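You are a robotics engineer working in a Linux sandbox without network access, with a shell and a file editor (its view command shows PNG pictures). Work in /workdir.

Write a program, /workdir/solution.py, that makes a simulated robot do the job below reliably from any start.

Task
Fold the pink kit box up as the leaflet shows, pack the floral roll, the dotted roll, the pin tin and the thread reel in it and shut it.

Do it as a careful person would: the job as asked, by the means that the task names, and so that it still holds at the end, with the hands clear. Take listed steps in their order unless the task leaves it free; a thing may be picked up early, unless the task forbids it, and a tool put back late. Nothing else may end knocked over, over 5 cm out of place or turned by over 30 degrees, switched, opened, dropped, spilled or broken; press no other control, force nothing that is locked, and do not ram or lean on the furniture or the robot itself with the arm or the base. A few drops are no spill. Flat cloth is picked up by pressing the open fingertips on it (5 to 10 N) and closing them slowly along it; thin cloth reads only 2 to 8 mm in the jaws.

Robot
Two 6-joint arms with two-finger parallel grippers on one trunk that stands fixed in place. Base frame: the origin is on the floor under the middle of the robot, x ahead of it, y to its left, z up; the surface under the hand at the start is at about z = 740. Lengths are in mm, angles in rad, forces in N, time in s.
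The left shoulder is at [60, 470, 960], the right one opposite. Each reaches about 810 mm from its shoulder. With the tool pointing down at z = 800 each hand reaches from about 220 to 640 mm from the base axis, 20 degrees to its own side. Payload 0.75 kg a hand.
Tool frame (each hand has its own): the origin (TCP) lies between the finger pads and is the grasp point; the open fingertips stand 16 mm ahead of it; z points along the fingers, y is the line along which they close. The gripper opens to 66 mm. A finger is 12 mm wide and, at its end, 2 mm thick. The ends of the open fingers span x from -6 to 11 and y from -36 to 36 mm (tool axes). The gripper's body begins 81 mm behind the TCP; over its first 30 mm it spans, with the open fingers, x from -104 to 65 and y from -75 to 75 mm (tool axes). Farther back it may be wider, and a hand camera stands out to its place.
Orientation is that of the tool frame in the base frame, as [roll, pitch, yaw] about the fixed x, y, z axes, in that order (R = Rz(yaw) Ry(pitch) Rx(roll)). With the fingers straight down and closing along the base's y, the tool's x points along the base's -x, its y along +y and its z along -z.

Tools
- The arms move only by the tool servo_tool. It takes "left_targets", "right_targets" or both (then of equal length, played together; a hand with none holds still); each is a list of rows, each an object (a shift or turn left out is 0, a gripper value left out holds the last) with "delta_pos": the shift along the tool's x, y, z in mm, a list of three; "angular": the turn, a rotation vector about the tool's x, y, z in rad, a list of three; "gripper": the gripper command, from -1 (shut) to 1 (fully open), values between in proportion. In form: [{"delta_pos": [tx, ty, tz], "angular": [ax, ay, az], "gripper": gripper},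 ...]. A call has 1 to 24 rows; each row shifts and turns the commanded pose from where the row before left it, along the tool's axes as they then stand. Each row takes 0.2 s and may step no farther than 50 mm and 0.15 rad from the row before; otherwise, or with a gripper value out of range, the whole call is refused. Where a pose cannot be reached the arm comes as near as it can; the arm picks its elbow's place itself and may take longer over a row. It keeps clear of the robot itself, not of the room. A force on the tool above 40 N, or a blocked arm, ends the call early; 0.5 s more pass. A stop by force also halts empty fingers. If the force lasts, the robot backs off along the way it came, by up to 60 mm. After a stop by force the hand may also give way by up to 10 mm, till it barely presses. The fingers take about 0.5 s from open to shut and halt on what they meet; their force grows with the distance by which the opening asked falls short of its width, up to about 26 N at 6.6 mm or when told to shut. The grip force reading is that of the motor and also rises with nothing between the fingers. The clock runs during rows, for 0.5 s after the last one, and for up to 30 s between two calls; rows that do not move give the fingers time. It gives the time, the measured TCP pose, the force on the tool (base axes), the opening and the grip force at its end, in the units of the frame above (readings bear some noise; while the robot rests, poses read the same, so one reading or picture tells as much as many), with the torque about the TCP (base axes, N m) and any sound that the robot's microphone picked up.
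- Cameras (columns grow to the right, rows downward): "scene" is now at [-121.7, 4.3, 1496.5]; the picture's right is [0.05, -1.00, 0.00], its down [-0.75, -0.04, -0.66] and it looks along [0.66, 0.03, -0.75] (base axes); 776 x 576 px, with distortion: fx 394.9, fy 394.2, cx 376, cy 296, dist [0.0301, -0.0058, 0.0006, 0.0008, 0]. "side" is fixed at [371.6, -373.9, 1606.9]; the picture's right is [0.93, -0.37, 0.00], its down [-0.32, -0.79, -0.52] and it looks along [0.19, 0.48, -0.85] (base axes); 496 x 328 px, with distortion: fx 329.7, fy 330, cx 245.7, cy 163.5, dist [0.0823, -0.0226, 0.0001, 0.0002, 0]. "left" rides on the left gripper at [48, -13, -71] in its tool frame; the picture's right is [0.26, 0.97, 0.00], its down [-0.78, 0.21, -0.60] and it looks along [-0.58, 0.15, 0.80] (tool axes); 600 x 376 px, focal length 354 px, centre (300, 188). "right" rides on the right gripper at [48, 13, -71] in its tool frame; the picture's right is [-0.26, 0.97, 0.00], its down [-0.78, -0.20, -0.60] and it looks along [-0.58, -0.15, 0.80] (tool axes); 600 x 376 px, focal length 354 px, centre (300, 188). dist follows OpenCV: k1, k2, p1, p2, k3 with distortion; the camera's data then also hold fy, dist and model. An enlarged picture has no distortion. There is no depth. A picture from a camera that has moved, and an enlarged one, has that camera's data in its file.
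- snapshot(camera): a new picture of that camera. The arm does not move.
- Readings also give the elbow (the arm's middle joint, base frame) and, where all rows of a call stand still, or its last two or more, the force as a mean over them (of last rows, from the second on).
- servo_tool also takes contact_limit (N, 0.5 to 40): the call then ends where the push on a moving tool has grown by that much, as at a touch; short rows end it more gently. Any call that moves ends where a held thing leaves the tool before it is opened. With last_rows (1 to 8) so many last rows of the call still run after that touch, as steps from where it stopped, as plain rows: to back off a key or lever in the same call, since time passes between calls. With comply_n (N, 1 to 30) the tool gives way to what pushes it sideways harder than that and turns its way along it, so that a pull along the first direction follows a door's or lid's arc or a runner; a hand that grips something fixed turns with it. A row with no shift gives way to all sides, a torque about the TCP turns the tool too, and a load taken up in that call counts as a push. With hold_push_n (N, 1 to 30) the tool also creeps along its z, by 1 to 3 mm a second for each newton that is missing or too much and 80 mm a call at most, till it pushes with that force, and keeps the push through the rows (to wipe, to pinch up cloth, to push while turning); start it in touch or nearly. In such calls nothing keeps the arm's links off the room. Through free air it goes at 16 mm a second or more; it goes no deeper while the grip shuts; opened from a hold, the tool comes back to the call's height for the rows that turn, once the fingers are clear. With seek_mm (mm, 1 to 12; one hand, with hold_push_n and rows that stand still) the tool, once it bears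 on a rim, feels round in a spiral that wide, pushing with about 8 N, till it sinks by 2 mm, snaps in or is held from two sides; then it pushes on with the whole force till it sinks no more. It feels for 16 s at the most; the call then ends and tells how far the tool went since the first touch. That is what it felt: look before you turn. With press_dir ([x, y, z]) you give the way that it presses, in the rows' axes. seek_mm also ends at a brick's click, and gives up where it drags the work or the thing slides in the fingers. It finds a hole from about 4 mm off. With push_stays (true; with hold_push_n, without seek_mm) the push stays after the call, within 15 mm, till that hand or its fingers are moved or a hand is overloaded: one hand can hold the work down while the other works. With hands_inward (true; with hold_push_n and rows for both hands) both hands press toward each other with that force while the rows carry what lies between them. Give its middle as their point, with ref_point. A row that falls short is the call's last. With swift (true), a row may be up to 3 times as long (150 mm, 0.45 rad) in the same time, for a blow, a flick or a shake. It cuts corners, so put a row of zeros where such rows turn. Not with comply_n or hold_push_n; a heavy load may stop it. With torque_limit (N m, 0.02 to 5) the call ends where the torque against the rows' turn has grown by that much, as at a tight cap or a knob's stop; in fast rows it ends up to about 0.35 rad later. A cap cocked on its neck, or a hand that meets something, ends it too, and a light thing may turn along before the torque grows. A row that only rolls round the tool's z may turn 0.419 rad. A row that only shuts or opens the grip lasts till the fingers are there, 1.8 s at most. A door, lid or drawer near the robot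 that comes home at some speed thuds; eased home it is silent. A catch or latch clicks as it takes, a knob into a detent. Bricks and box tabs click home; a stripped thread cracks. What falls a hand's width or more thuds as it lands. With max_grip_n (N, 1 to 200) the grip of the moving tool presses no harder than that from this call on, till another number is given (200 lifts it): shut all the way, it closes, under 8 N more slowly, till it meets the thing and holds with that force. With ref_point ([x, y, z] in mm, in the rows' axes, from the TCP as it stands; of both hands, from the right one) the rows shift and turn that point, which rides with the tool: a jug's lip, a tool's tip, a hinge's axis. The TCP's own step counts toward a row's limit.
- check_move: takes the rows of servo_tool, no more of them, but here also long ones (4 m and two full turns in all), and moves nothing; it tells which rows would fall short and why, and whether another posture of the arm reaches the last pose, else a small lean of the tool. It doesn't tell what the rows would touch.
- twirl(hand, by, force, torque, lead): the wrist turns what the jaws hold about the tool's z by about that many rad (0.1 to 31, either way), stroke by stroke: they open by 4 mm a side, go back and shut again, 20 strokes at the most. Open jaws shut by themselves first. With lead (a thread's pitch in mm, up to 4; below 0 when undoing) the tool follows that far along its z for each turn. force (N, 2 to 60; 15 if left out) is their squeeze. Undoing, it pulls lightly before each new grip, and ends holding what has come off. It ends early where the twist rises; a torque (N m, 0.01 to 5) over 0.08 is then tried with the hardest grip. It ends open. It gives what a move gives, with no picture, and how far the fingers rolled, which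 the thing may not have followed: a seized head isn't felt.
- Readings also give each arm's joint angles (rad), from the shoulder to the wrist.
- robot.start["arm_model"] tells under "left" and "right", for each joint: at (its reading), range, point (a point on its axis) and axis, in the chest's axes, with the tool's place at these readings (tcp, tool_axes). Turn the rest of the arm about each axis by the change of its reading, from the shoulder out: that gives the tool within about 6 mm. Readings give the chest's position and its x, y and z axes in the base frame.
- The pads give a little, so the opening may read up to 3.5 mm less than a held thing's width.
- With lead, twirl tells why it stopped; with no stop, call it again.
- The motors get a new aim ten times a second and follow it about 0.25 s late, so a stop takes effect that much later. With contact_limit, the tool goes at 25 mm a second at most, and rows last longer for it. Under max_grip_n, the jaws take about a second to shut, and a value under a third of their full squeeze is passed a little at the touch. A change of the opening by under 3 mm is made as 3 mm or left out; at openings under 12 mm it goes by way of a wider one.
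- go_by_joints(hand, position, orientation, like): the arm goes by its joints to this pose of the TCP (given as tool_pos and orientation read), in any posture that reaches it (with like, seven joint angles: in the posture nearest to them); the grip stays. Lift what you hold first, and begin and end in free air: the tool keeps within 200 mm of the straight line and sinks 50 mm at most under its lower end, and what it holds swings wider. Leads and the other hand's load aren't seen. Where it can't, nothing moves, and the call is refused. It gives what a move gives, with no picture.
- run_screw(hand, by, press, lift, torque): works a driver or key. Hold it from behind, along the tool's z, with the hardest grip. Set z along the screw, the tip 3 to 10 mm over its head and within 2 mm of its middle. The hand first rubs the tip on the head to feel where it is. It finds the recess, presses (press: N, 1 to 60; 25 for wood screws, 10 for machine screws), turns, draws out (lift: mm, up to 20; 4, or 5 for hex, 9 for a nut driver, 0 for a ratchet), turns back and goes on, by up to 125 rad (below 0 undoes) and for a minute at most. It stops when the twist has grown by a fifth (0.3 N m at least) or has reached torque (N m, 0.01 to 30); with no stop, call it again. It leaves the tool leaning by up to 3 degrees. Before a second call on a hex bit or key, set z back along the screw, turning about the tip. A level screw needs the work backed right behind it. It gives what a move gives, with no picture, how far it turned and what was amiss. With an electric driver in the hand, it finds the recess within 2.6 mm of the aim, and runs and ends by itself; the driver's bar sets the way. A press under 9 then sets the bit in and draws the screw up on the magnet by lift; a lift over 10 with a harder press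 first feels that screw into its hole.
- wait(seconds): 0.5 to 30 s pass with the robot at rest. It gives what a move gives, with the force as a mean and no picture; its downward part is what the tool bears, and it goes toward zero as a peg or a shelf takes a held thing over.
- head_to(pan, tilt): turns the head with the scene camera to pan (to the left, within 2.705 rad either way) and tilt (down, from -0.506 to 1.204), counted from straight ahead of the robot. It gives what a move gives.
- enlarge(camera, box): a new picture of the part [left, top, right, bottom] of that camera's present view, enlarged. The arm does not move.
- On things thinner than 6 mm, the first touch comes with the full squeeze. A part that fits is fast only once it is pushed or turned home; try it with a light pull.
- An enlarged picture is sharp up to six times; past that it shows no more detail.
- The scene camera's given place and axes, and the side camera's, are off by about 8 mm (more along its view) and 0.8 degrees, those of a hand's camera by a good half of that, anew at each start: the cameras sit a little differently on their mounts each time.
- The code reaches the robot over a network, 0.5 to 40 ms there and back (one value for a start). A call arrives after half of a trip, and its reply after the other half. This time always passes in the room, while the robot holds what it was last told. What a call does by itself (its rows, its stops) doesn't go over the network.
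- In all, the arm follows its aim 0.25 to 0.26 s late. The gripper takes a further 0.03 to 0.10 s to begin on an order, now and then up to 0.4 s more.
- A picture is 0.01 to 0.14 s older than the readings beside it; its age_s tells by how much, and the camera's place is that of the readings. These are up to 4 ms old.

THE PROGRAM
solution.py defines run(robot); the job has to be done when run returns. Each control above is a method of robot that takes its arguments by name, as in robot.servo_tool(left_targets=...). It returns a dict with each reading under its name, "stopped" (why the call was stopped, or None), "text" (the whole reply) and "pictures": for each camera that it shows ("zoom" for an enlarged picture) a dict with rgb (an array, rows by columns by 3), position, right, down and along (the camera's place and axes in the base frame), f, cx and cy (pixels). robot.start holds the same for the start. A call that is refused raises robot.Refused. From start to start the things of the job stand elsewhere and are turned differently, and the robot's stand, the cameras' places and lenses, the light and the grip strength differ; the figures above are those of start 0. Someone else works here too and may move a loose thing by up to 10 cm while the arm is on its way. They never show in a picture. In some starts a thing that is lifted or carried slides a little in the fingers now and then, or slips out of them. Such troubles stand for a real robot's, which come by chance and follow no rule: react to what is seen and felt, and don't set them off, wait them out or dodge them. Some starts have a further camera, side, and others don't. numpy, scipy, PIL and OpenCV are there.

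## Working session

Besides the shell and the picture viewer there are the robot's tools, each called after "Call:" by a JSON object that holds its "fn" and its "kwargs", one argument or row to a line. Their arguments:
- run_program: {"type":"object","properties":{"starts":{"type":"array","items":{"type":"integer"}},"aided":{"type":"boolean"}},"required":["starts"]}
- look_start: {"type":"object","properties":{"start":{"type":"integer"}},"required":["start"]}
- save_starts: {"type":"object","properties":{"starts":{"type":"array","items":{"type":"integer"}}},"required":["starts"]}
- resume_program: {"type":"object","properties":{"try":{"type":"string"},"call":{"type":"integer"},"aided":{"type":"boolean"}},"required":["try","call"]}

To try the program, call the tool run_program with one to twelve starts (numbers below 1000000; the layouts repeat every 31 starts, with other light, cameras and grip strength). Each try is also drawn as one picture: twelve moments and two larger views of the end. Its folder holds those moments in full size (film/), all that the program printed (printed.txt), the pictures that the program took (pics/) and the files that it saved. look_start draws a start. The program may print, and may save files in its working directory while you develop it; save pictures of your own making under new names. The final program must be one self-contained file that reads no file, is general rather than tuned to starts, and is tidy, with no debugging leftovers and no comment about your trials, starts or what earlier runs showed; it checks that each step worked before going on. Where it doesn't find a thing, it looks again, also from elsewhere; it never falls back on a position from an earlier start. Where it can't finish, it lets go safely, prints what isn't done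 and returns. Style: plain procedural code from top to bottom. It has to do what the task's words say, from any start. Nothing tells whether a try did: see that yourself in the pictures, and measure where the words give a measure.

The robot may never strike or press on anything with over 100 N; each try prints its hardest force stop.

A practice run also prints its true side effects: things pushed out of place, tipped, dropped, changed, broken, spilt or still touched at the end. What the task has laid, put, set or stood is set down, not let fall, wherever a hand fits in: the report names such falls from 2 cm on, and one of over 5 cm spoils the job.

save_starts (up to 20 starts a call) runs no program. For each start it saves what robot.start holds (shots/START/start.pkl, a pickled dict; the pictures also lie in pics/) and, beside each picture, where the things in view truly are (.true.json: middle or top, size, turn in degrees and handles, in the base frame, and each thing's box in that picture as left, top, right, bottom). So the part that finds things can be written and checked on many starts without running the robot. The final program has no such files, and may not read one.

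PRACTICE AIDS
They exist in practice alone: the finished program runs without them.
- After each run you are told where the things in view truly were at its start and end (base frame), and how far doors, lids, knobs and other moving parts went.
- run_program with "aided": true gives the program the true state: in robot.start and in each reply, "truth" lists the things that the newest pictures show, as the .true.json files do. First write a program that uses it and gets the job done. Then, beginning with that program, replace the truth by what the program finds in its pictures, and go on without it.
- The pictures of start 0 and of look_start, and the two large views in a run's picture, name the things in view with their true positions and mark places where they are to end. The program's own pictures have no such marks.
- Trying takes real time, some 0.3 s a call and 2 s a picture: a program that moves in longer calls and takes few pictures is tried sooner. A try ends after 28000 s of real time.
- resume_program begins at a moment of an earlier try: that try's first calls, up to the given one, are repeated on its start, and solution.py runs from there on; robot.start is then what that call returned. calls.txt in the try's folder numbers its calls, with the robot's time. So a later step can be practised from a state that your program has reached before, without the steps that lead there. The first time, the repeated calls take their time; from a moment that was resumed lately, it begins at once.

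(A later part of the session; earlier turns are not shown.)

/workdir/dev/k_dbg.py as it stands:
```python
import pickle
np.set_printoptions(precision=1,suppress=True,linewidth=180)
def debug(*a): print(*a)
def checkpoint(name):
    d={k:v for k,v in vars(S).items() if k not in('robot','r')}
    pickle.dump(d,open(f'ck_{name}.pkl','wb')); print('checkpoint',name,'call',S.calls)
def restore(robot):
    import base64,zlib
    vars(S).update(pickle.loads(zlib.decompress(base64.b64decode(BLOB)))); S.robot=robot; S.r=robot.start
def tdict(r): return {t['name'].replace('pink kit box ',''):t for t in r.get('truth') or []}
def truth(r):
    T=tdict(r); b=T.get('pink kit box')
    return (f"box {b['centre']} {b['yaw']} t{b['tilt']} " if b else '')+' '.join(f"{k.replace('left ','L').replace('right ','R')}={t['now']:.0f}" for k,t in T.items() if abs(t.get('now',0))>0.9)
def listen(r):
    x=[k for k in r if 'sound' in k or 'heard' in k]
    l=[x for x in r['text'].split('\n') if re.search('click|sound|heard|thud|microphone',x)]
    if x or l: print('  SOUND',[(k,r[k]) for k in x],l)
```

View /workdir/m.png

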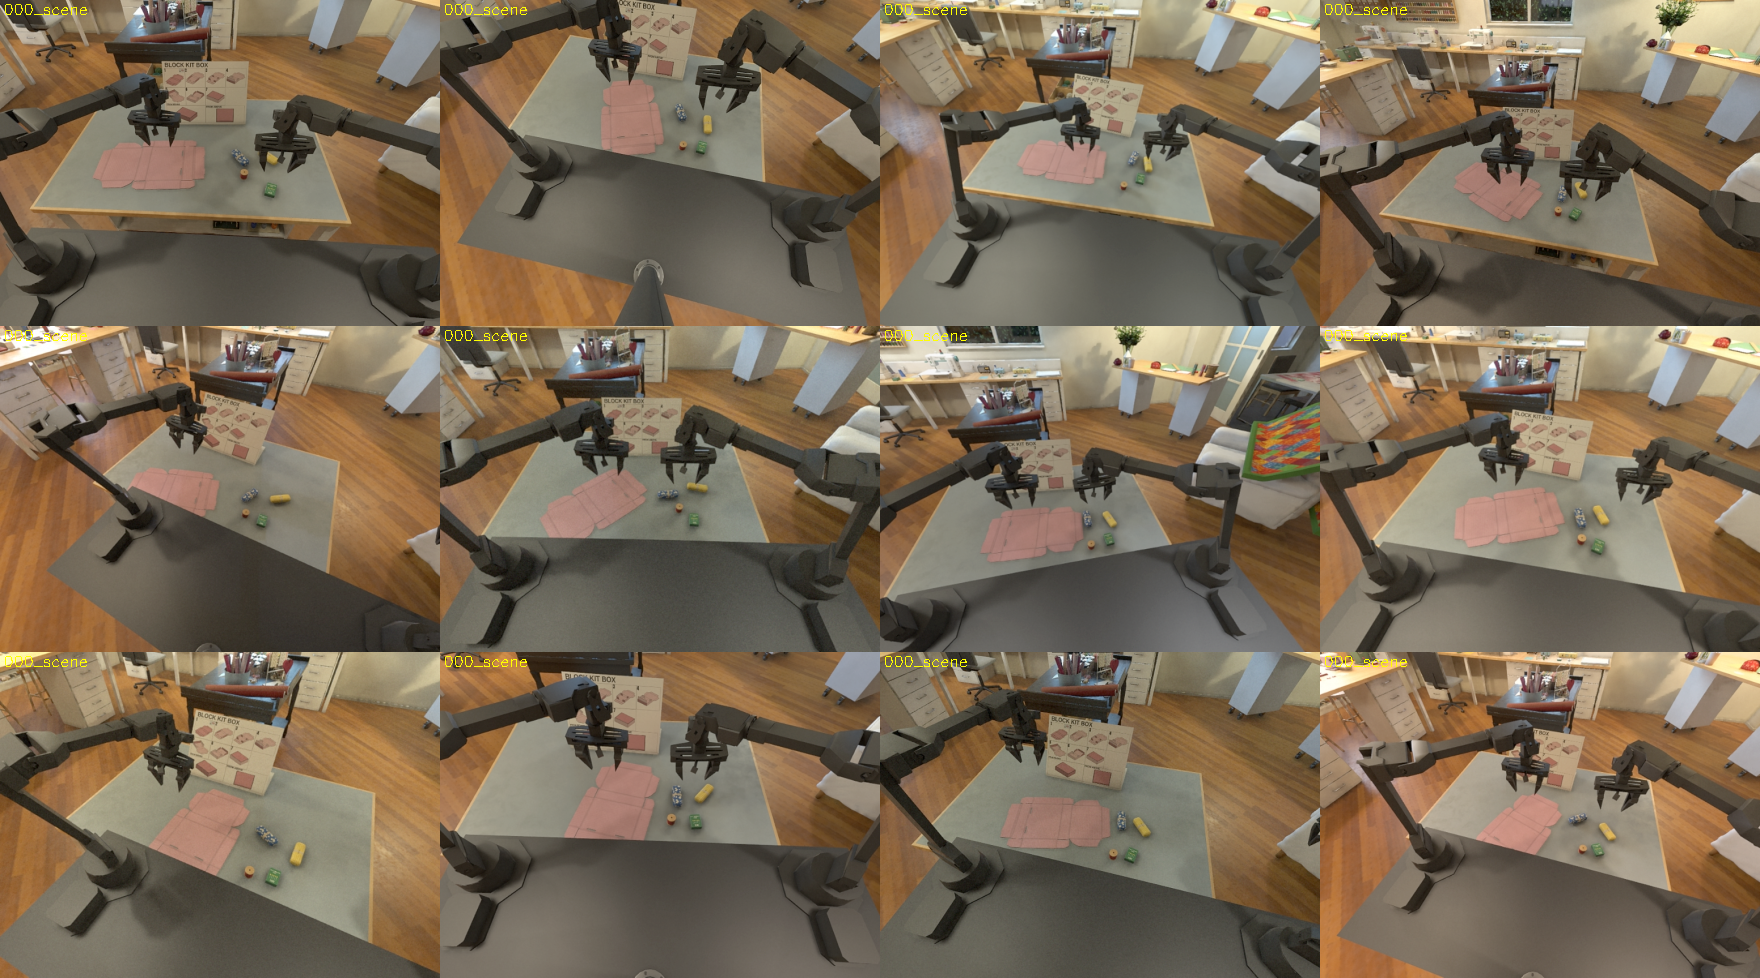

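```bash
cd /workdir; python3 - <<'E'
import pickle,numpy as np
np.set_printoptions(precision=2,suppress=True,linewidth=200)
for i in range(31):
    s=pickle.load(open(f'shots/{i}/start.pkl','rb')); c=s['pictures']['scene']; p=np.array(c['position'])
    # plate edge shadow on the table
    print(i,p.round(0),np.array(s['head pan, tilt']),round(c['f']),c['rgb'].shape[:2],round(s['pictures']['left']['f']),s['pictures']['left']['rgb'].shape[:2],'dist' in s['pictures']['left'],np.array(s['left_tool_pos']).round(0),np.array(s['right_tool_pos']).round(0))
print({k:v for k,v in c.items() if k!='rgb'})
E
ls runs/057_start23/pics | head -5; cat runs/057_start23/pics/466_zoom.json; for d in runs/00[1-9]*; do echo $d $(stat -c %y $d/calls.txt | cut -c12-19) $(tail -1 $d/calls.txt); done
```

```text
0 [-122.    4. 1496.] [0.05 0.84] 395 (576, 776) 354 (376, 600) False [416. 222. 998.] [ 322. -145.  999.]
1 [-124.  -10. 1494.] [-0.13  0.88] 320 (576, 776) 354 (376, 600) False [366. 201. 999.] [ 341.  -88. 1028.]
2 [-143.   13. 1474.] [0.21 1.13] 324 (576, 776) 354 (376, 600) False [ 353.  223. 1037.] [ 275.  -90. 1065.]
3 [-125.   23. 1496.] [0.27 0.85] 360 (576, 776) 354 (376, 600) False [ 396.  317. 1017.] [ 286.  -35. 1037.]
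4 [-125.   13. 1493.] [0.16 0.89] 317 (576, 776) 354 (376, 600) False [391. 145. 968.] [ 379. -173.  986.]
5 [-143.   22. 1477.] [0.33 1.1 ] 321 (576, 776) 354 (376, 600) False [460. 358. 996.] [ 287.   -9. 1060.]
6 [-142.   27. 1479.] [0.39 1.07] 395 (576, 776) 354 (376, 600) False [ 320.  347. 1005.] [ 285.  -43. 1060.]
7 [-116.   19. 1509.] [0.2 0.7] 352 (576, 776) 354 (376, 600) False [ 304.  183. 1067.] [ 285.  -42. 1068.]
8 [-134.   36. 1490.] [0.46 0.92] 313 (576, 776) 354 (376, 600) False [ 322.  358. 1045.] [ 409. -561.  932.]
9 [-130.   17. 1488.] [0.22 0.95] 298 (576, 776) 354 (376, 600) False [ 281.   71. 1068.] [ 310. -171. 1057.]
10 [-131.   33. 1493.] [0.41 0.88] 403 (576, 776) 354 (376, 600) False [ 357.  264. 1010.] [ 287.  -18. 1065.]
11 [-138.   25. 1482.] [0.35 1.03] 388 (576, 776) 354 (376, 600) False [ 326.  337. 1074.] [350. -27. 985.]
12 [-124.    2. 1493.] [0.03 0.89] 345 (576, 776) 354 (376, 600) False [ 311.  170. 1054.] [ 278.  -77. 1053.]
13 [-144.   33. 1480.] [0.48 1.05] 362 (576, 776) 354 (376, 600) False [ 412.  420. 1039.] [350. -19. 970.]
14 [-121.   13. 1499.] [0.15 0.82] 393 (576, 776) 354 (376, 600) False [330. 126. 992.] [ 329. -127. 1002.]
15 [-129.  -17. 1489.] [-0.22  0.93] 294 (576, 776) 354 (376, 600) False [ 332.  121. 1016.] [ 334. -112. 1041.]
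16 [-140.   30. 1482.] [0.42 1.02] 313 (576, 776) 354 (376, 600) False [ 401.  337. 1044.] [ 348.  -48. 1007.]
17 [-128.   24. 1492.] [0.29 0.89] 381 (576, 776) 354 (376, 600) False [439. 406. 984.] [344. -76. 981.]
18 [-131.   14. 1486.] [0.18 0.97] 376 (576, 776) 354 (376, 600) False [ 321.  148. 1011.] [ 382. -166.  967.]
19 [-120.  -16. 1501.] [-0.19  0.79] 307 (576, 776) 354 (376, 600) False [ 319.  155. 1053.] [ 334. -111. 1011.]
20 [-120.   15. 1500.] [0.17 0.81] 362 (576, 776) 354 (376, 600) False [ 372.  190. 1025.] [ 395. -231.  986.]
21 [-131.   36. 1494.] [0.44 0.87] 408 (576, 776) 354 (376, 600) False [ 314.  387. 1023.] [ 402. -585.  936.]
22 [-129.   20. 1490.] [0.25 0.92] 335 (576, 776) 354 (376, 600) False [ 424.  292. 1003.] [ 348.  -52. 1028.]
23 [-132.  -19. 1486.] [-0.25  0.97] 320 (576, 776) 354 (376, 600) False [ 270.  103. 1071.] [ 329. -127. 1008.]
24 [-121.   13. 1499.] [0.15 0.82] 316 (576, 776) 354 (376, 600) False [425. 221. 974.] [ 380. -171.  987.]
25 [-141.    9. 1476.] [0.14 1.11] 328 (576, 776) 354 (376, 600) False [ 318.  316. 1076.] [350. -21. 989.]
26 [-115.   -2. 1507.] [-0.03  0.73] 297 (576, 776) 354 (376, 600) False [ 343.  240. 1019.] [ 279.  -72. 1049.]
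27 [-133.    3. 1483.] [0.04 1.02] 392 (576, 776) 354 (376, 600) False [ 320.  150. 1022.] [ 332. -119.  976.]
28 [-136.   35. 1488.] [0.45 0.94] 325 (576, 776) 354 (376, 600) False [ 349.  362. 1066.] [344. -70. 980.]
29 [-127.   20. 1492.] [0.24 0.9 ] 370 (576, 776) 354 (376, 600) False [ 429.  379. 1047.] [ 393. -608.  937.]
30 [-128.   21. 1491.] [0.27 0.91] 314 (576, 776) 354 (376, 600) False [ 309.  172. 1056.] [ 332. -119. 1035.]
{'position': array([-128.3,   21.4, 1491.1]), 'right': array([ 0.26, -0.97,  0.  ]), 'down': array([-0.76, -0.21, -0.62]), 'along': array([ 0.59,  0.16, -0.79]), 'f': 314.2, 'cx': 376.0, 'cy': 296.0, 'fy': 313.7, 'dist': array([ 0.03, -0.01,  0.  ,  0.  ,  0.  ]), 'model': 'radial', 'age_s': 0.029}
429_zoom.json
429_zoom.png
432_zoom.json
432_zoom.png
434_zoom.json
{"position": [-131.9, -19.3, 1486.4], "right": [-0.2493, -0.9684, 0.0], "down": [-0.7979, 0.2054, -0.5667], "along": [0.5488, -0.1413, -0.8239], "f": 2249.0, "cx": 990.5, "cy": 225.2, "age_s": 0.101}runs/003_start0 00:00:00 9 2.6 s enlarge
runs/004_start18 00:00:00 43 37.9 s snapshot
runs/005_start18 00:00:00 73 56.5 s snapshot
runs/005_start49 00:00:00 73 56.0 s snapshot
runs/006_start18 00:00:00 40 86.7 s servo_tool
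runs/006_start5 00:00:00 40 86.0 s servo_tool
runs/007_start27 00:00:00 35 45.6 s servo_tool
runs/008_start27 00:00:00 65 73.0 s enlarge
runs/009_start27 00:00:00 125 150.5 s servo_tool
```

```bash
cd /workdir/dev; ls -la | head -120; cat b.sh; cat build.py; wc -l k_*.py x_*.py
```

```text
total 1380
drwxr-xr-x 2 agent agent   4096 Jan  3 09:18 .
drwxr-xr-x 7 agent agent   4096 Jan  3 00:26 ..
-rw-r--r-- 1 agent agent 451978 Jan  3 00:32 005_start18.pkl
-rw-r--r-- 1 agent agent 473750 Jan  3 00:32 005_start49.pkl
-rw-r--r-- 1 agent agent   1132 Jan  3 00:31 a1.py
-rw-r--r-- 1 agent agent    622 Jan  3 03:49 a10.py
-rw-r--r-- 1 agent agent    893 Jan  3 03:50 a11.py
-rw-r--r-- 1 agent agent   1027 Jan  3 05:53 a12.py
-rw-r--r-- 1 agent agent   3323 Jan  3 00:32 a2.py
-rw-r--r-- 1 agent agent    952 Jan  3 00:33 a3.py
-rw-r--r-- 1 agent agent    526 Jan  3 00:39 a4.py
-rw-r--r-- 1 agent agent   1067 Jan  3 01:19 a5.py
-rw-r--r-- 1 agent agent    880 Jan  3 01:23 a6.py
-rw-r--r-- 1 agent agent   3417 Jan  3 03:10 a7.py
-rw-r--r-- 1 agent agent   2779 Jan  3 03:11 a8.py
-rw-r--r-- 1 agent agent   1047 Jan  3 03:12 a9.py
-rwxr-xr-x 1 agent agent    216 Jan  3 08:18 b.sh
-rw-r--r-- 1 agent agent    303 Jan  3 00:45 build.py
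-rw-r--r-- 1 agent agent   3799 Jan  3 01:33 cal.py
-rw-r--r-- 1 agent agent   1830 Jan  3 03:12 ck23.pkl
-rw-r--r-- 1 agent agent  88671 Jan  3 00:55 ck27.pkl
-rw-r--r-- 1 agent agent   2315 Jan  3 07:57 ck_around.pkl
-rw-r--r-- 1 agent agent   2349 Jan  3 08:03 ck_closed.pkl
-rw-r--r-- 1 agent agent   2193 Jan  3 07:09 ck_ears.pkl
-rw-r--r-- 1 agent agent   2327 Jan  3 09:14 ck_half.pkl
-rw-r--r-- 1 agent agent   2327 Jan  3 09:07 ck_lifted.pkl
-rw-r--r-- 1 agent agent   2193 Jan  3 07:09 ck_nip.pkl
-rw-r--r-- 1 agent agent   2206 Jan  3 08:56 ck_packed.pkl
-rw-r--r-- 1 agent agent   2269 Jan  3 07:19 ck_raised.pkl
-rw-r--r-- 1 agent agent   2205 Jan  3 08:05 ck_rolled.pkl
-rw-r--r-- 1 agent agent   2193 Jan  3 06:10 ck_sides.pkl
-rw-r--r-- 1 agent agent   2240 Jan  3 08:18 ck_wings.pkl
-rw-r--r-- 1 agent agent   5710 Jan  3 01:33 core.py
-rw-r--r-- 1 agent agent   1219 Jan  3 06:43 d0.py
-rw-r--r-- 1 agent agent    702 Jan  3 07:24 d1.py
-rw-r--r-- 1 agent agent   1322 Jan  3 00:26 e1.py
-rw-r--r-- 1 agent agent   2582 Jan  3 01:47 e10.py
-rw-r--r-- 1 agent agent   2386 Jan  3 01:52 e11.py
-rw-r--r-- 1 agent agent   1922 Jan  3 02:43 e12.py
-rw-r--r-- 1 agent agent   2121 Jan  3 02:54 e13.py
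-rw-r--r-- 1 agent agent    552 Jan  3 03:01 e14.py
-rw-r--r-- 1 agent agent    338 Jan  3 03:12 e15.py
-rw-r--r-- 1 agent agent   1394 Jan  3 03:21 e16.py
-rw-r--r-- 1 agent agent   1704 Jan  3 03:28 e17.py
-rw-r--r-- 1 agent agent    207 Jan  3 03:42 e18.py
-rw-r--r-- 1 agent agent    865 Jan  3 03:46 e19.py
-rw-r--r-- 1 agent agent    961 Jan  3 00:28 e2.py
-rw-r--r-- 1 agent agent   2423 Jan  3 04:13 e20.py
-rw-r--r-- 1 agent agent    261 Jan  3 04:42 e21.py
-rw-r--r-- 1 agent agent   1615 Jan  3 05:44 e22.py
-rw-r--r-- 1 agent agent    639 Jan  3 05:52 e23.py
-rw-r--r-- 1 agent agent    502 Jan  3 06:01 e24.py
-rw-r--r-- 1 agent agent    719 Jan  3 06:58 e25.py
-rw-r--r-- 1 agent agent    306 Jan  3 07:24 e26.py
-rw-r--r-- 1 agent agent    825 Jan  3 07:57 e27.py
-rw-r--r-- 1 agent agent    417 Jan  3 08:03 e28.py
-rw-r--r-- 1 agent agent    685 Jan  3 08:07 e29.py
-rw-r--r-- 1 agent agent    874 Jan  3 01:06 e3.py
-rw-r--r-- 1 agent agent    837 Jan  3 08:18 e30.py
-rw-r--r-- 1 agent agent   1033 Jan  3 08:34 e31.py
-rw-r--r-- 1 agent agent    649 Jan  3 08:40 e32.py
-rw-r--r-- 1 agent agent   2629 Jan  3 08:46 e33.py
-rw-r--r-- 1 agent agent   1513 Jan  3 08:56 e34.py
-rw-r--r-- 1 agent agent   2073 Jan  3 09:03 e35.py
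-rw-r--r-- 1 agent agent   1685 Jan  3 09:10 e36.py
-rw-r--r-- 1 agent agent   1338 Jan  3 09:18 e37.py
-rw-r--r-- 1 agent agent    617 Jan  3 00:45 e4.py
-rw-r--r-- 1 agent agent    741 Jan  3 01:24 e5.py
-rw-r--r-- 1 agent agent    739 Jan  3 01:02 e6.py
-rw-r--r-- 1 agent agent   1110 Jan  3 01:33 e7.py
-rw-r--r-- 1 agent agent   1964 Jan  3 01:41 e8.py
-rw-r--r-- 1 agent agent   1991 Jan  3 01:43 e9.py
-rw-r--r-- 1 agent agent   2744 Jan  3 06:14 k_box.py
-rw-r--r-- 1 agent agent  11083 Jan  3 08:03 k_core.py
-rw-r--r-- 1 agent agent    982 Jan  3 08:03 k_dbg.py
-rw-r--r-- 1 agent agent   6602 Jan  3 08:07 k_fold.py
-rw-r--r-- 1 agent agent   2716 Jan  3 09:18 k_lid.py
-rw-r--r-- 1 agent agent   1965 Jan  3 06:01 k_move.py
-rw-r--r-- 1 agent agent   8848 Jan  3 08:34 k_two.py
-rw-r--r-- 1 agent agent    912 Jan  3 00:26 lib0.py
-rw-r--r-- 1 agent agent    788 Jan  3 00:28 mont.py
-rw-r--r-- 1 agent agent   1056 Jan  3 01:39 top.py
-rw-r--r-- 1 agent agent   5073 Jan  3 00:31 vis0.py
-rw-r--r-- 1 agent agent   4956 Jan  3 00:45 vis1.py
-rw-r--r-- 1 agent agent   3308 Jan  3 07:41 x_dbg2.py
-rw-r--r-- 1 agent agent   2842 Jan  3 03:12 x_fold.py
-rw-r--r-- 1 agent agent   4381 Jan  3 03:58 x_fold2.py
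-rw-r--r-- 1 agent agent   3427 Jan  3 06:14 x_old.py
#!/bin/sh
cd /workdir/dev; python3 build.py k_core.py k_dbg.py vis1.py x_old.py k_box.py k_fold.py k_move.py k_two.py k_lid.py x_dbg2.py "$@" && python3 -c "import ast;ast.parse(open('/workdir/solution.py').read())"
import sys,base64,zlib,pickle
files=[a for a in sys.argv[1:] if a.endswith('.py')]; ck=[a for a in sys.argv[1:] if a.endswith('.pkl')]
src=''.join(open(f).read() for f in files)
if ck: src+='BLOB=%r\n'%base64.b64encode(zlib.compress(open(ck[0],'rb').read()))
open('/workdir/solution.py','w').write(src)
   56 k_box.py
  298 k_core.py
   17 k_dbg.py
  135 k_fold.py
   52 k_lid.py
   38 k_move.py
  181 k_two.py
   45 x_dbg2.py
   41 x_fold.py
   61 x_fold2.py
   56 x_old.py
  980 total
```

```bash
cd /workdir/dev; cat k_core.py k_box.py
```

```text
import re
import cv2
import numpy as np
from types import SimpleNamespace
from scipy import ndimage as ndi
from scipy.optimize import least_squares
from scipy.spatial.transform import Rotation as Rot

rad, deg = np.radians, np.degrees
S = SimpleNamespace(carrying=False)


class Unfinished(Exception):
    """A step of the job could not be done."""


class Stopped(Exception):
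    """The robot ended a motion early."""


# ---------------------------------------------------------------- geometry

UP = np.array([0., 0., 1.])


def rotv(w):
    return cv2.Rodrigues(np.asarray(w, float))[0]


def logv(R):
    return Rot.from_matrix(R).as_rotvec()


def ry(a):
    c, s = np.cos(a), np.sin(a)
    return np.array([[c, 0, s], [0, 1, 0], [-s, 0, c]])


def rz(a):
    c, s = np.cos(a), np.sin(a)
    return np.array([[c, -s, 0], [s, c, 0], [0, 0, 1]])


def wrap(a):
    return (a + np.pi) % (2 * np.pi) - np.pi


def unit(v):
    return np.asarray(v, float) / np.linalg.norm(v)


def down(yaw, tilt=0., toward=0.):
    """Fingers down, closing along the azimuth yaw + 90, then tipped toward an azimuth (degrees)."""
    a = rad(toward)
    return rotv(rad(tilt) * np.array([np.sin(a), -np.cos(a), 0])) @ rz(rad(yaw)) @ np.diag([-1., 1, -1])


# ---------------------------------------------------------------- arm model

HANDS = ('left', 'right')
SIGN = {'left': 1, 'right': -1}
UPPER, FORE, HAND, CRANK = 305.94, 300.0, 199.8, 0.1974
LIMITS = np.array([[-3.05, 3.05], [-1.81, 1.22], [0.035, 3.10], [-3.05, 3.05], [-1.83, 2.19], [-3.05, 3.05]])
GAIN = np.array([85, 250, 220, 45, 70, 20.])        # joint stiffness, N m / rad
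TIP_X, TIP_Z = 2.5, 16.                             # middle of a fingertip in the tool frame
NO_FORCE = np.zeros(6)
HULL = np.array([[15, 76, -74], [-15, 76, -74], [15, -76, -74], [-15, -76, -74], [0, 76, -99], [0, -76, -99], [62, 0, -82],
                 [-105, 21, -115], [-105, -21, -115], [-80, 0, -96], [30, 0, -200], [-30, 0, -200], [0, 30, -200], [0, -30, -200]])


def shoulder(h):
    return np.array([60., 470. * SIGN[h], 960.])


def chain(h, q):
    """Tool position and rotation, Jacobian, elbow and wrist for the joint angles q."""
    A = rz(q[0])
    F = A @ ry(q[1] + q[2])
    G = F @ rz(q[3])
    R = G @ ry(q[4]) @ rz(q[5])
    s = shoulder(h)
    e = s + UPPER * (A @ ry(q[1] + CRANK))[:, 2]
    w = e + FORE * F[:, 2]
    p = w + HAND * R[:, 2]
    axes = np.array([UP, A[:, 1], A[:, 1], F[:, 2], G[:, 1], R[:, 2]])
    return p, R, np.c_[np.cross(axes, p - np.array([s, s, e, w, w, w])), axes].T, e, w


def fk(h, q):
    F = rz(q[0]) @ ry(q[1] + q[2])
    R = F @ rz(q[3]) @ ry(q[4]) @ rz(q[5])
    return shoulder(h) + UPPER * (rz(q[0]) @ ry(q[1] + CRANK))[:, 2] + FORE * F[:, 2] + HAND * R[:, 2], R


def ik(h, p, R, seed=None):
    """Joint angles for a pose: nearest to the seed, or with the wrist unwound."""
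    d = p - HAND * R[:, 2] - shoulder(h)
    azimuth = np.arctan2(d[1], d[0])
    bend = np.arccos(np.clip((d @ d - UPPER ** 2 - FORE ** 2) / (2 * UPPER * FORE), -1, 0.995))
    lift = np.arctan2(np.hypot(d[0], d[1]), d[2]) - np.arctan2(FORE * np.sin(bend), UPPER + FORE * np.cos(bend))
    M = (rz(azimuth) @ ry(lift + bend)).T @ R
    w = np.array([np.arctan2(M[1, 2], M[0, 2]), np.arccos(np.clip(M[2, 2], -1, 1)), np.arctan2(M[2, 1], -M[2, 0])])
    if seed is not None:
        both = [seed[3:] + wrap(x - seed[3:]) for x in (w, w * [1, -1, 1] + [np.pi, 0, np.pi])]
        w = min(both, key=lambda x: np.abs(x - seed[3:]).sum())
    return np.r_[azimuth, lift - CRANK, bend + CRANK, w]


def strain(h, poses):
    """How awkward a run of poses is for an arm; over 10 where it cannot follow."""
    q, worst = None, 0.
    for p, R in (w[:2] for w in poses):
        q = ik(h, p, R, q)
        reach = np.linalg.norm(p - HAND * R[:, 2] - shoulder(h))
        beyond = max(np.max(LIMITS[:, 0] + .08 - q), np.max(q - LIMITS[:, 1] + .08), (reach - 597) / 100, .12 - q[4])
        hull = p + HULL @ R.T
        beyond = max(beyond, np.max(np.minimum(175 - hull[:, 0], 875 - hull[:, 2])) / 100)
        worst = max(worst, 10 + beyond if beyond > 0 else abs(q[5]))
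    return worst


def joints(h, r=None):
    r = r or S.r
    s = -SIGN[h]
    q = np.array(r[h + '_joint angles'])[[0, 1, 3, 4, 5, 6]] * [s, 1, 1, s, 1, s]
    p, _, J, _, _ = chain(h, q)
    return q + np.linalg.pinv(J[:3]) @ (r[h + '_tool_pos'] - p)


def pose(h):
    """Where the tool is."""
    return fk(h, joints(h) + S.offset[h])


def aimed(h):
    """Where the tool was last meant to be."""
    return fk(h, S.aim[h] + S.offset[h])


def opening(h):
    return S.r[h + '_opening']


def lead(h, q, way, wrench):
    """How far the command must run ahead of soft joints, for friction, sag and a wanted wrench."""
    p, R, J, e, w = chain(h, q)
    s = shoulder(h)
    pivots, sag = np.array([s, s, e, w, w, w]), np.zeros(6)
    for last, mass, at in ((1, .8, s + (e - s) * .65), (3, .9, (e + w) / 2), (5, .75, p + R @ [-15, 0, -115])):
        sag[:last + 1] += np.sum(J[3:].T * np.cross(at - pivots, [0, 0, -9.81e-3 * mass]), 1)[:last + 1]
    torque = J.T @ wrench / 1000
    friction = way * ([5, 4, 7.5, 2.5, 1.8, 4.3] + abs(sag) * [0, 1.15, .2, 0, 0, 0])
    return (friction - sag * [0, 2.6, 3.4, 10, 12, 0] + [0, 0, 0, 0, 2, 0]) / 1000 + torque / GAIN


# ---------------------------------------------------------------- motion

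def call(name, **arguments):
    reply = getattr(S.robot, name)(**arguments)
    S.calls += 1
    listen(reply)
    if 'left_tool_pos' in reply:
        S.r = reply
    return reply


def take_over(h):
    """Start planning from where the arm is, as its command stands there after a stop."""
    S.cmd[h], S.aim[h] = joints(h), joints(h)
    S.way[h], S.wrench[h], S.trim[h] = np.zeros(6), NO_FORCE, np.zeros(3)


def align_command(h):
    """Make the arm's own commanded pose the one that is kept track of here."""
    take_over(h)
    S.cmd[h] = S.aim[h] + lead(h, S.aim[h], S.way[h], NO_FORCE)
    p, R = fk(h, S.cmd[h])
    call('go_by_joints', hand=h, position=p.tolist(), orientation=Rot.from_matrix(R).as_euler('xyz').tolist(),
         like=list(S.r[h + '_joint angles']))


def step(p, R, wrench=NO_FORCE, width=None):
    """One row of a path: a tool pose, the wrench that the tool is to exert there, and the jaws' opening."""
    return np.asarray(p, float), R, wrench, width


def command(h, row):
    p, R, wrench, _ = row
    q = ik(h, p, R, S.aim[h] + S.offset[h]) - S.offset[h]
    change = q - S.aim[h]
    if wrench.any():
        load = np.clip(chain(h, q)[2].T @ wrench / 2000, -1, 1)
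        S.way[h] = np.clip(load + change / .002, np.maximum(load, 0) - 1, np.minimum(load, 0) + 1)
    else:
        S.way[h] = np.clip(S.way[h] + change / 4e-4, -1, 1)
    S.aim[h], S.wrench[h] = q, wrench
    q = ik(h, p + S.trim[h], R, q + S.offset[h]) - S.offset[h]
    return q + lead(h, q, S.way[h], wrench)


def rows_for(paths, still):
    """The rows of servo_tool for a path of one hand or both, and the step that each row belongs to."""
    rows, steps = {h: [] for h in paths}, []
    for i in range(max(map(len, paths.values())) + still):
        wanted = {h: path[min(i, len(path) - 1)] for h, path in paths.items()}
        moves = {}
        for h in paths:
            p0, R0 = fk(h, S.cmd[h])
            S.cmd[h] = command(h, wanted[h])
            p1, R1 = fk(h, S.cmd[h])
            moves[h] = R0.T @ (p1 - p0), logv(R0.T @ R1)
        parts = int(max(max(np.linalg.norm(d) / 49, np.linalg.norm(w) / .147) for d, w in moves.values())) + 1
        steps += [i] * parts
        for h, (d, w) in moves.items():
            for k in range(parts):
                rows[h].append({'delta_pos': (rotv(-w * k / parts) @ d / parts).tolist(), 'angular': (w / parts).tolist()})
            if wanted[h][3] is not None:
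                rows[h][-parts]['gripper'] = float(np.clip(wanted[h][3] / 33 - 1, -1, 1))
    return rows, steps


def play(paths, still=0, **options):
    """Run a path for one hand or both. Card that comes away from between the fingers is no reason to stop."""
    rows, steps = rows_for(paths, still)
    for i in range(0, len(steps), 24):
        why = call('servo_tool', **{h + '_targets': rows[h][i:i + 24] for h in rows}, **options)['stopped']
        if not why:
            continue
        debug('STOP', why)
        rest, trims = {h: [step(*aimed(h), S.wrench[h])] for h in HANDS}, dict(S.trim)
        for h in HANDS:
            take_over(h)
        row = re.search(r'row (\d+)', why)
        if 'held thing' not in why or S.carrying or not row:
            raise Stopped(why)
        done = steps[min(i + int(row[1]), len(steps) - 1)]
        rest.update({h: path[min(done, len(path) - 1):] for h, path in paths.items()})
        for h in HANDS:
            align_command(h)
        S.trim = trims
        return play(rest, still, **options)
    for h in rows:
        (p, R), (p1, R1) = pose(h), aimed(h)
        if np.linalg.norm(p1 - p) > 40 or np.linalg.norm(logv(R.T @ R1)) > .25:
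            debug('ASTRAY', h, p, p1)
            take_over(h)
            raise Stopped('the arm did not follow')


def line(a, b, pace=35., wrench=NO_FORCE, width=None):
    w = logv(a[1].T @ b[1])
    n = int(max(np.linalg.norm(b[0] - a[0]) / pace, np.linalg.norm(w) / .12)) + 1
    return [step(a[0] + (b[0] - a[0]) * t, a[1] @ rotv(w * t), wrench, width) for t in np.arange(1, n + 1) / n]


def go(h, p, R=None, pace=35., still=0, width=None, wrench=NO_FORCE, **options):
    here = aimed(h)
    return play({h: line(here, (np.asarray(p, float), here[1] if R is None else R), pace, wrench, width)}, still, **options)


def jaws(h, width, still=2, **options):
    return play({h: [step(*aimed(h), S.wrench[h], width)]}, still, **options)


def route(h, p, R, height, width=None):
    """A path up to a free height, across with the wrist unwinding, and down to the pose."""
    here = aimed(h)
    a, b = np.r_[here[0][:2], max(height, here[0][2])], np.r_[p[:2], max(height, p[2])]
    qa, qb = ik(h, a, here[1], S.aim[h] + S.offset[h]), ik(h, b, R)
    n = int(max(np.linalg.norm(b - a) / 42, np.linalg.norm((qb - qa)[3:]) / .135)) + 1
    across = [step(a + (b - a) * t, fk(h, qa + (qb - qa) * t)[1], width=width) for t in np.arange(1, n + 1) / n]
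    return line(here, (a, here[1])) + across + line((b, R), (p, R), 30)


def travel(h, p, R, height=850., width=None, still=0):
    S.trim[h] = np.zeros(3)
    return play({h: route(h, np.asarray(p, float), R, height, width)}, still)


def trim(h):
    """Take up what the tool lacks of its aim in free air."""
    S.trim[h] = S.trim[h] + np.clip(aimed(h)[0] - pose(h)[0], -6, 6)


def push(R, tip, force):
    """The wrench about the tool's origin of a force exerted at a point of the tool."""
    return np.r_[force, np.cross(R @ tip, force)]


def begin(robot):
    S.robot, S.r, S.calls = robot, robot.start, 0
    S.offset = {h: np.zeros(6) for h in HANDS}
    S.mount = {h: np.zeros(6) for h in HANDS}
    S.cmd, S.aim, S.way, S.wrench, S.trim = {}, {}, {}, {}, {}
    for h in HANDS:
        align_command(h)


# ---------------------------------------------------------------- the box

TABLE, CARD = 740., 3.


def mirrored(half):
    return half + [(-u, v) for u, v in half[::-1]]


def box_panels():
    """Each panel's parent, a point of its crease, its outward direction and its outline, all on the flat blank."""
    panels = {
        'base': (None, (0, 0), (0, 0), mirrored([(101.5, -76.5), (101.5, 76.5)])),
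        'front wall': ('base', (0, -76.5), (0, -1), mirrored([(103, -76.5), (103, -121.5)])),
        'wall top': ('front wall', (0, -121.5), (0, -1), mirrored([(99.5, -121.5), (99.3, -128.4)])),
        'inner wall': ('wall top', (0, -128.4), (0, -1), mirrored([(99.3, -128.4), (97, -172.3), (75, -172.3), (73, -175), (40, -175), (38, -172.3)])),
        'back wall': ('base', (0, 76.5), (0, 1), mirrored([(102.3, 76.5), (102.3, 121.4)])),
        'lid': ('back wall', (0, 121.4), (0, 1), mirrored([(98.7, 121.4), (98.7, 264.7)])),
        'lid flap': ('lid', (0, 264.7), (0, 1), mirrored([(92.4, 264.7), (81, 301.5)]))}
    for name, s in (('left', -1), ('right', 1)):
        flip = lambda points: [(s * u, v) for u, v in points]
        panels[name + ' side'] = ('base', (s * 101.5, 0), (s, 0), flip([(101.5, -74.6), (147.2, -74.6), (147.2, 74.6), (101.5, 74.6)]))
        panels[name + ' front ear'] = (name + ' side', (s * 125, -73.2), (0, -1),
                                       flip([(105.7, -73.2), (105.7, -132.5), (135.7, -132.5), (145.6, -112.5), (145.6, -73.2)]))
        panels[name + ' back ear'] = (name + ' side', (s * 125, 73.2), (0, 1),
                                      flip([(105.7, 73.2), (105.7, 126), (135.7, 126), (145.6, 106.5), (145.6, 73.2)]))
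        panels[name + ' lid wing'] = ('lid', (s * 97.3, 207), (s, 0), flip([(97.3, 130), (105, 131), (120, 144.5), (135, 169), (135, 245), (97.3, 259)]))
    return panels


PANELS = box_panels()


def placed(name, box=None, angles=None):
    """Rotation and shift that take a panel from the flat blank (z = 0 in the card's middle) to where it is."""
    box, angles = S.box if box is None else box, S.ang if angles is None else angles
    parent, pivot, out, _ = PANELS[name]
    if parent is None:
        return rz(box[2]), np.array([box[0], box[1], TABLE + CARD / 2])
    R, t = placed(parent, box, angles)
    turn, pivot = rotv(rad(angles.get(name, 0)) * np.array([out[1], -out[0], 0.])), np.r_[pivot, 0.]
    return R @ turn, t + R @ (pivot - turn @ pivot)


def on(name, u, v, z=0., **_):
    R, t = placed(name)
    return t + R @ [u, v, z]


def W(u, v, z=0.):
    """A point given along the base's axes, and above the table."""
    return np.r_[S.box[:2], TABLE] + rz(S.box[2]) @ [u, v, z]


def D(u, v, z=0.):
    return rz(S.box[2]) @ [u, v, z]
```

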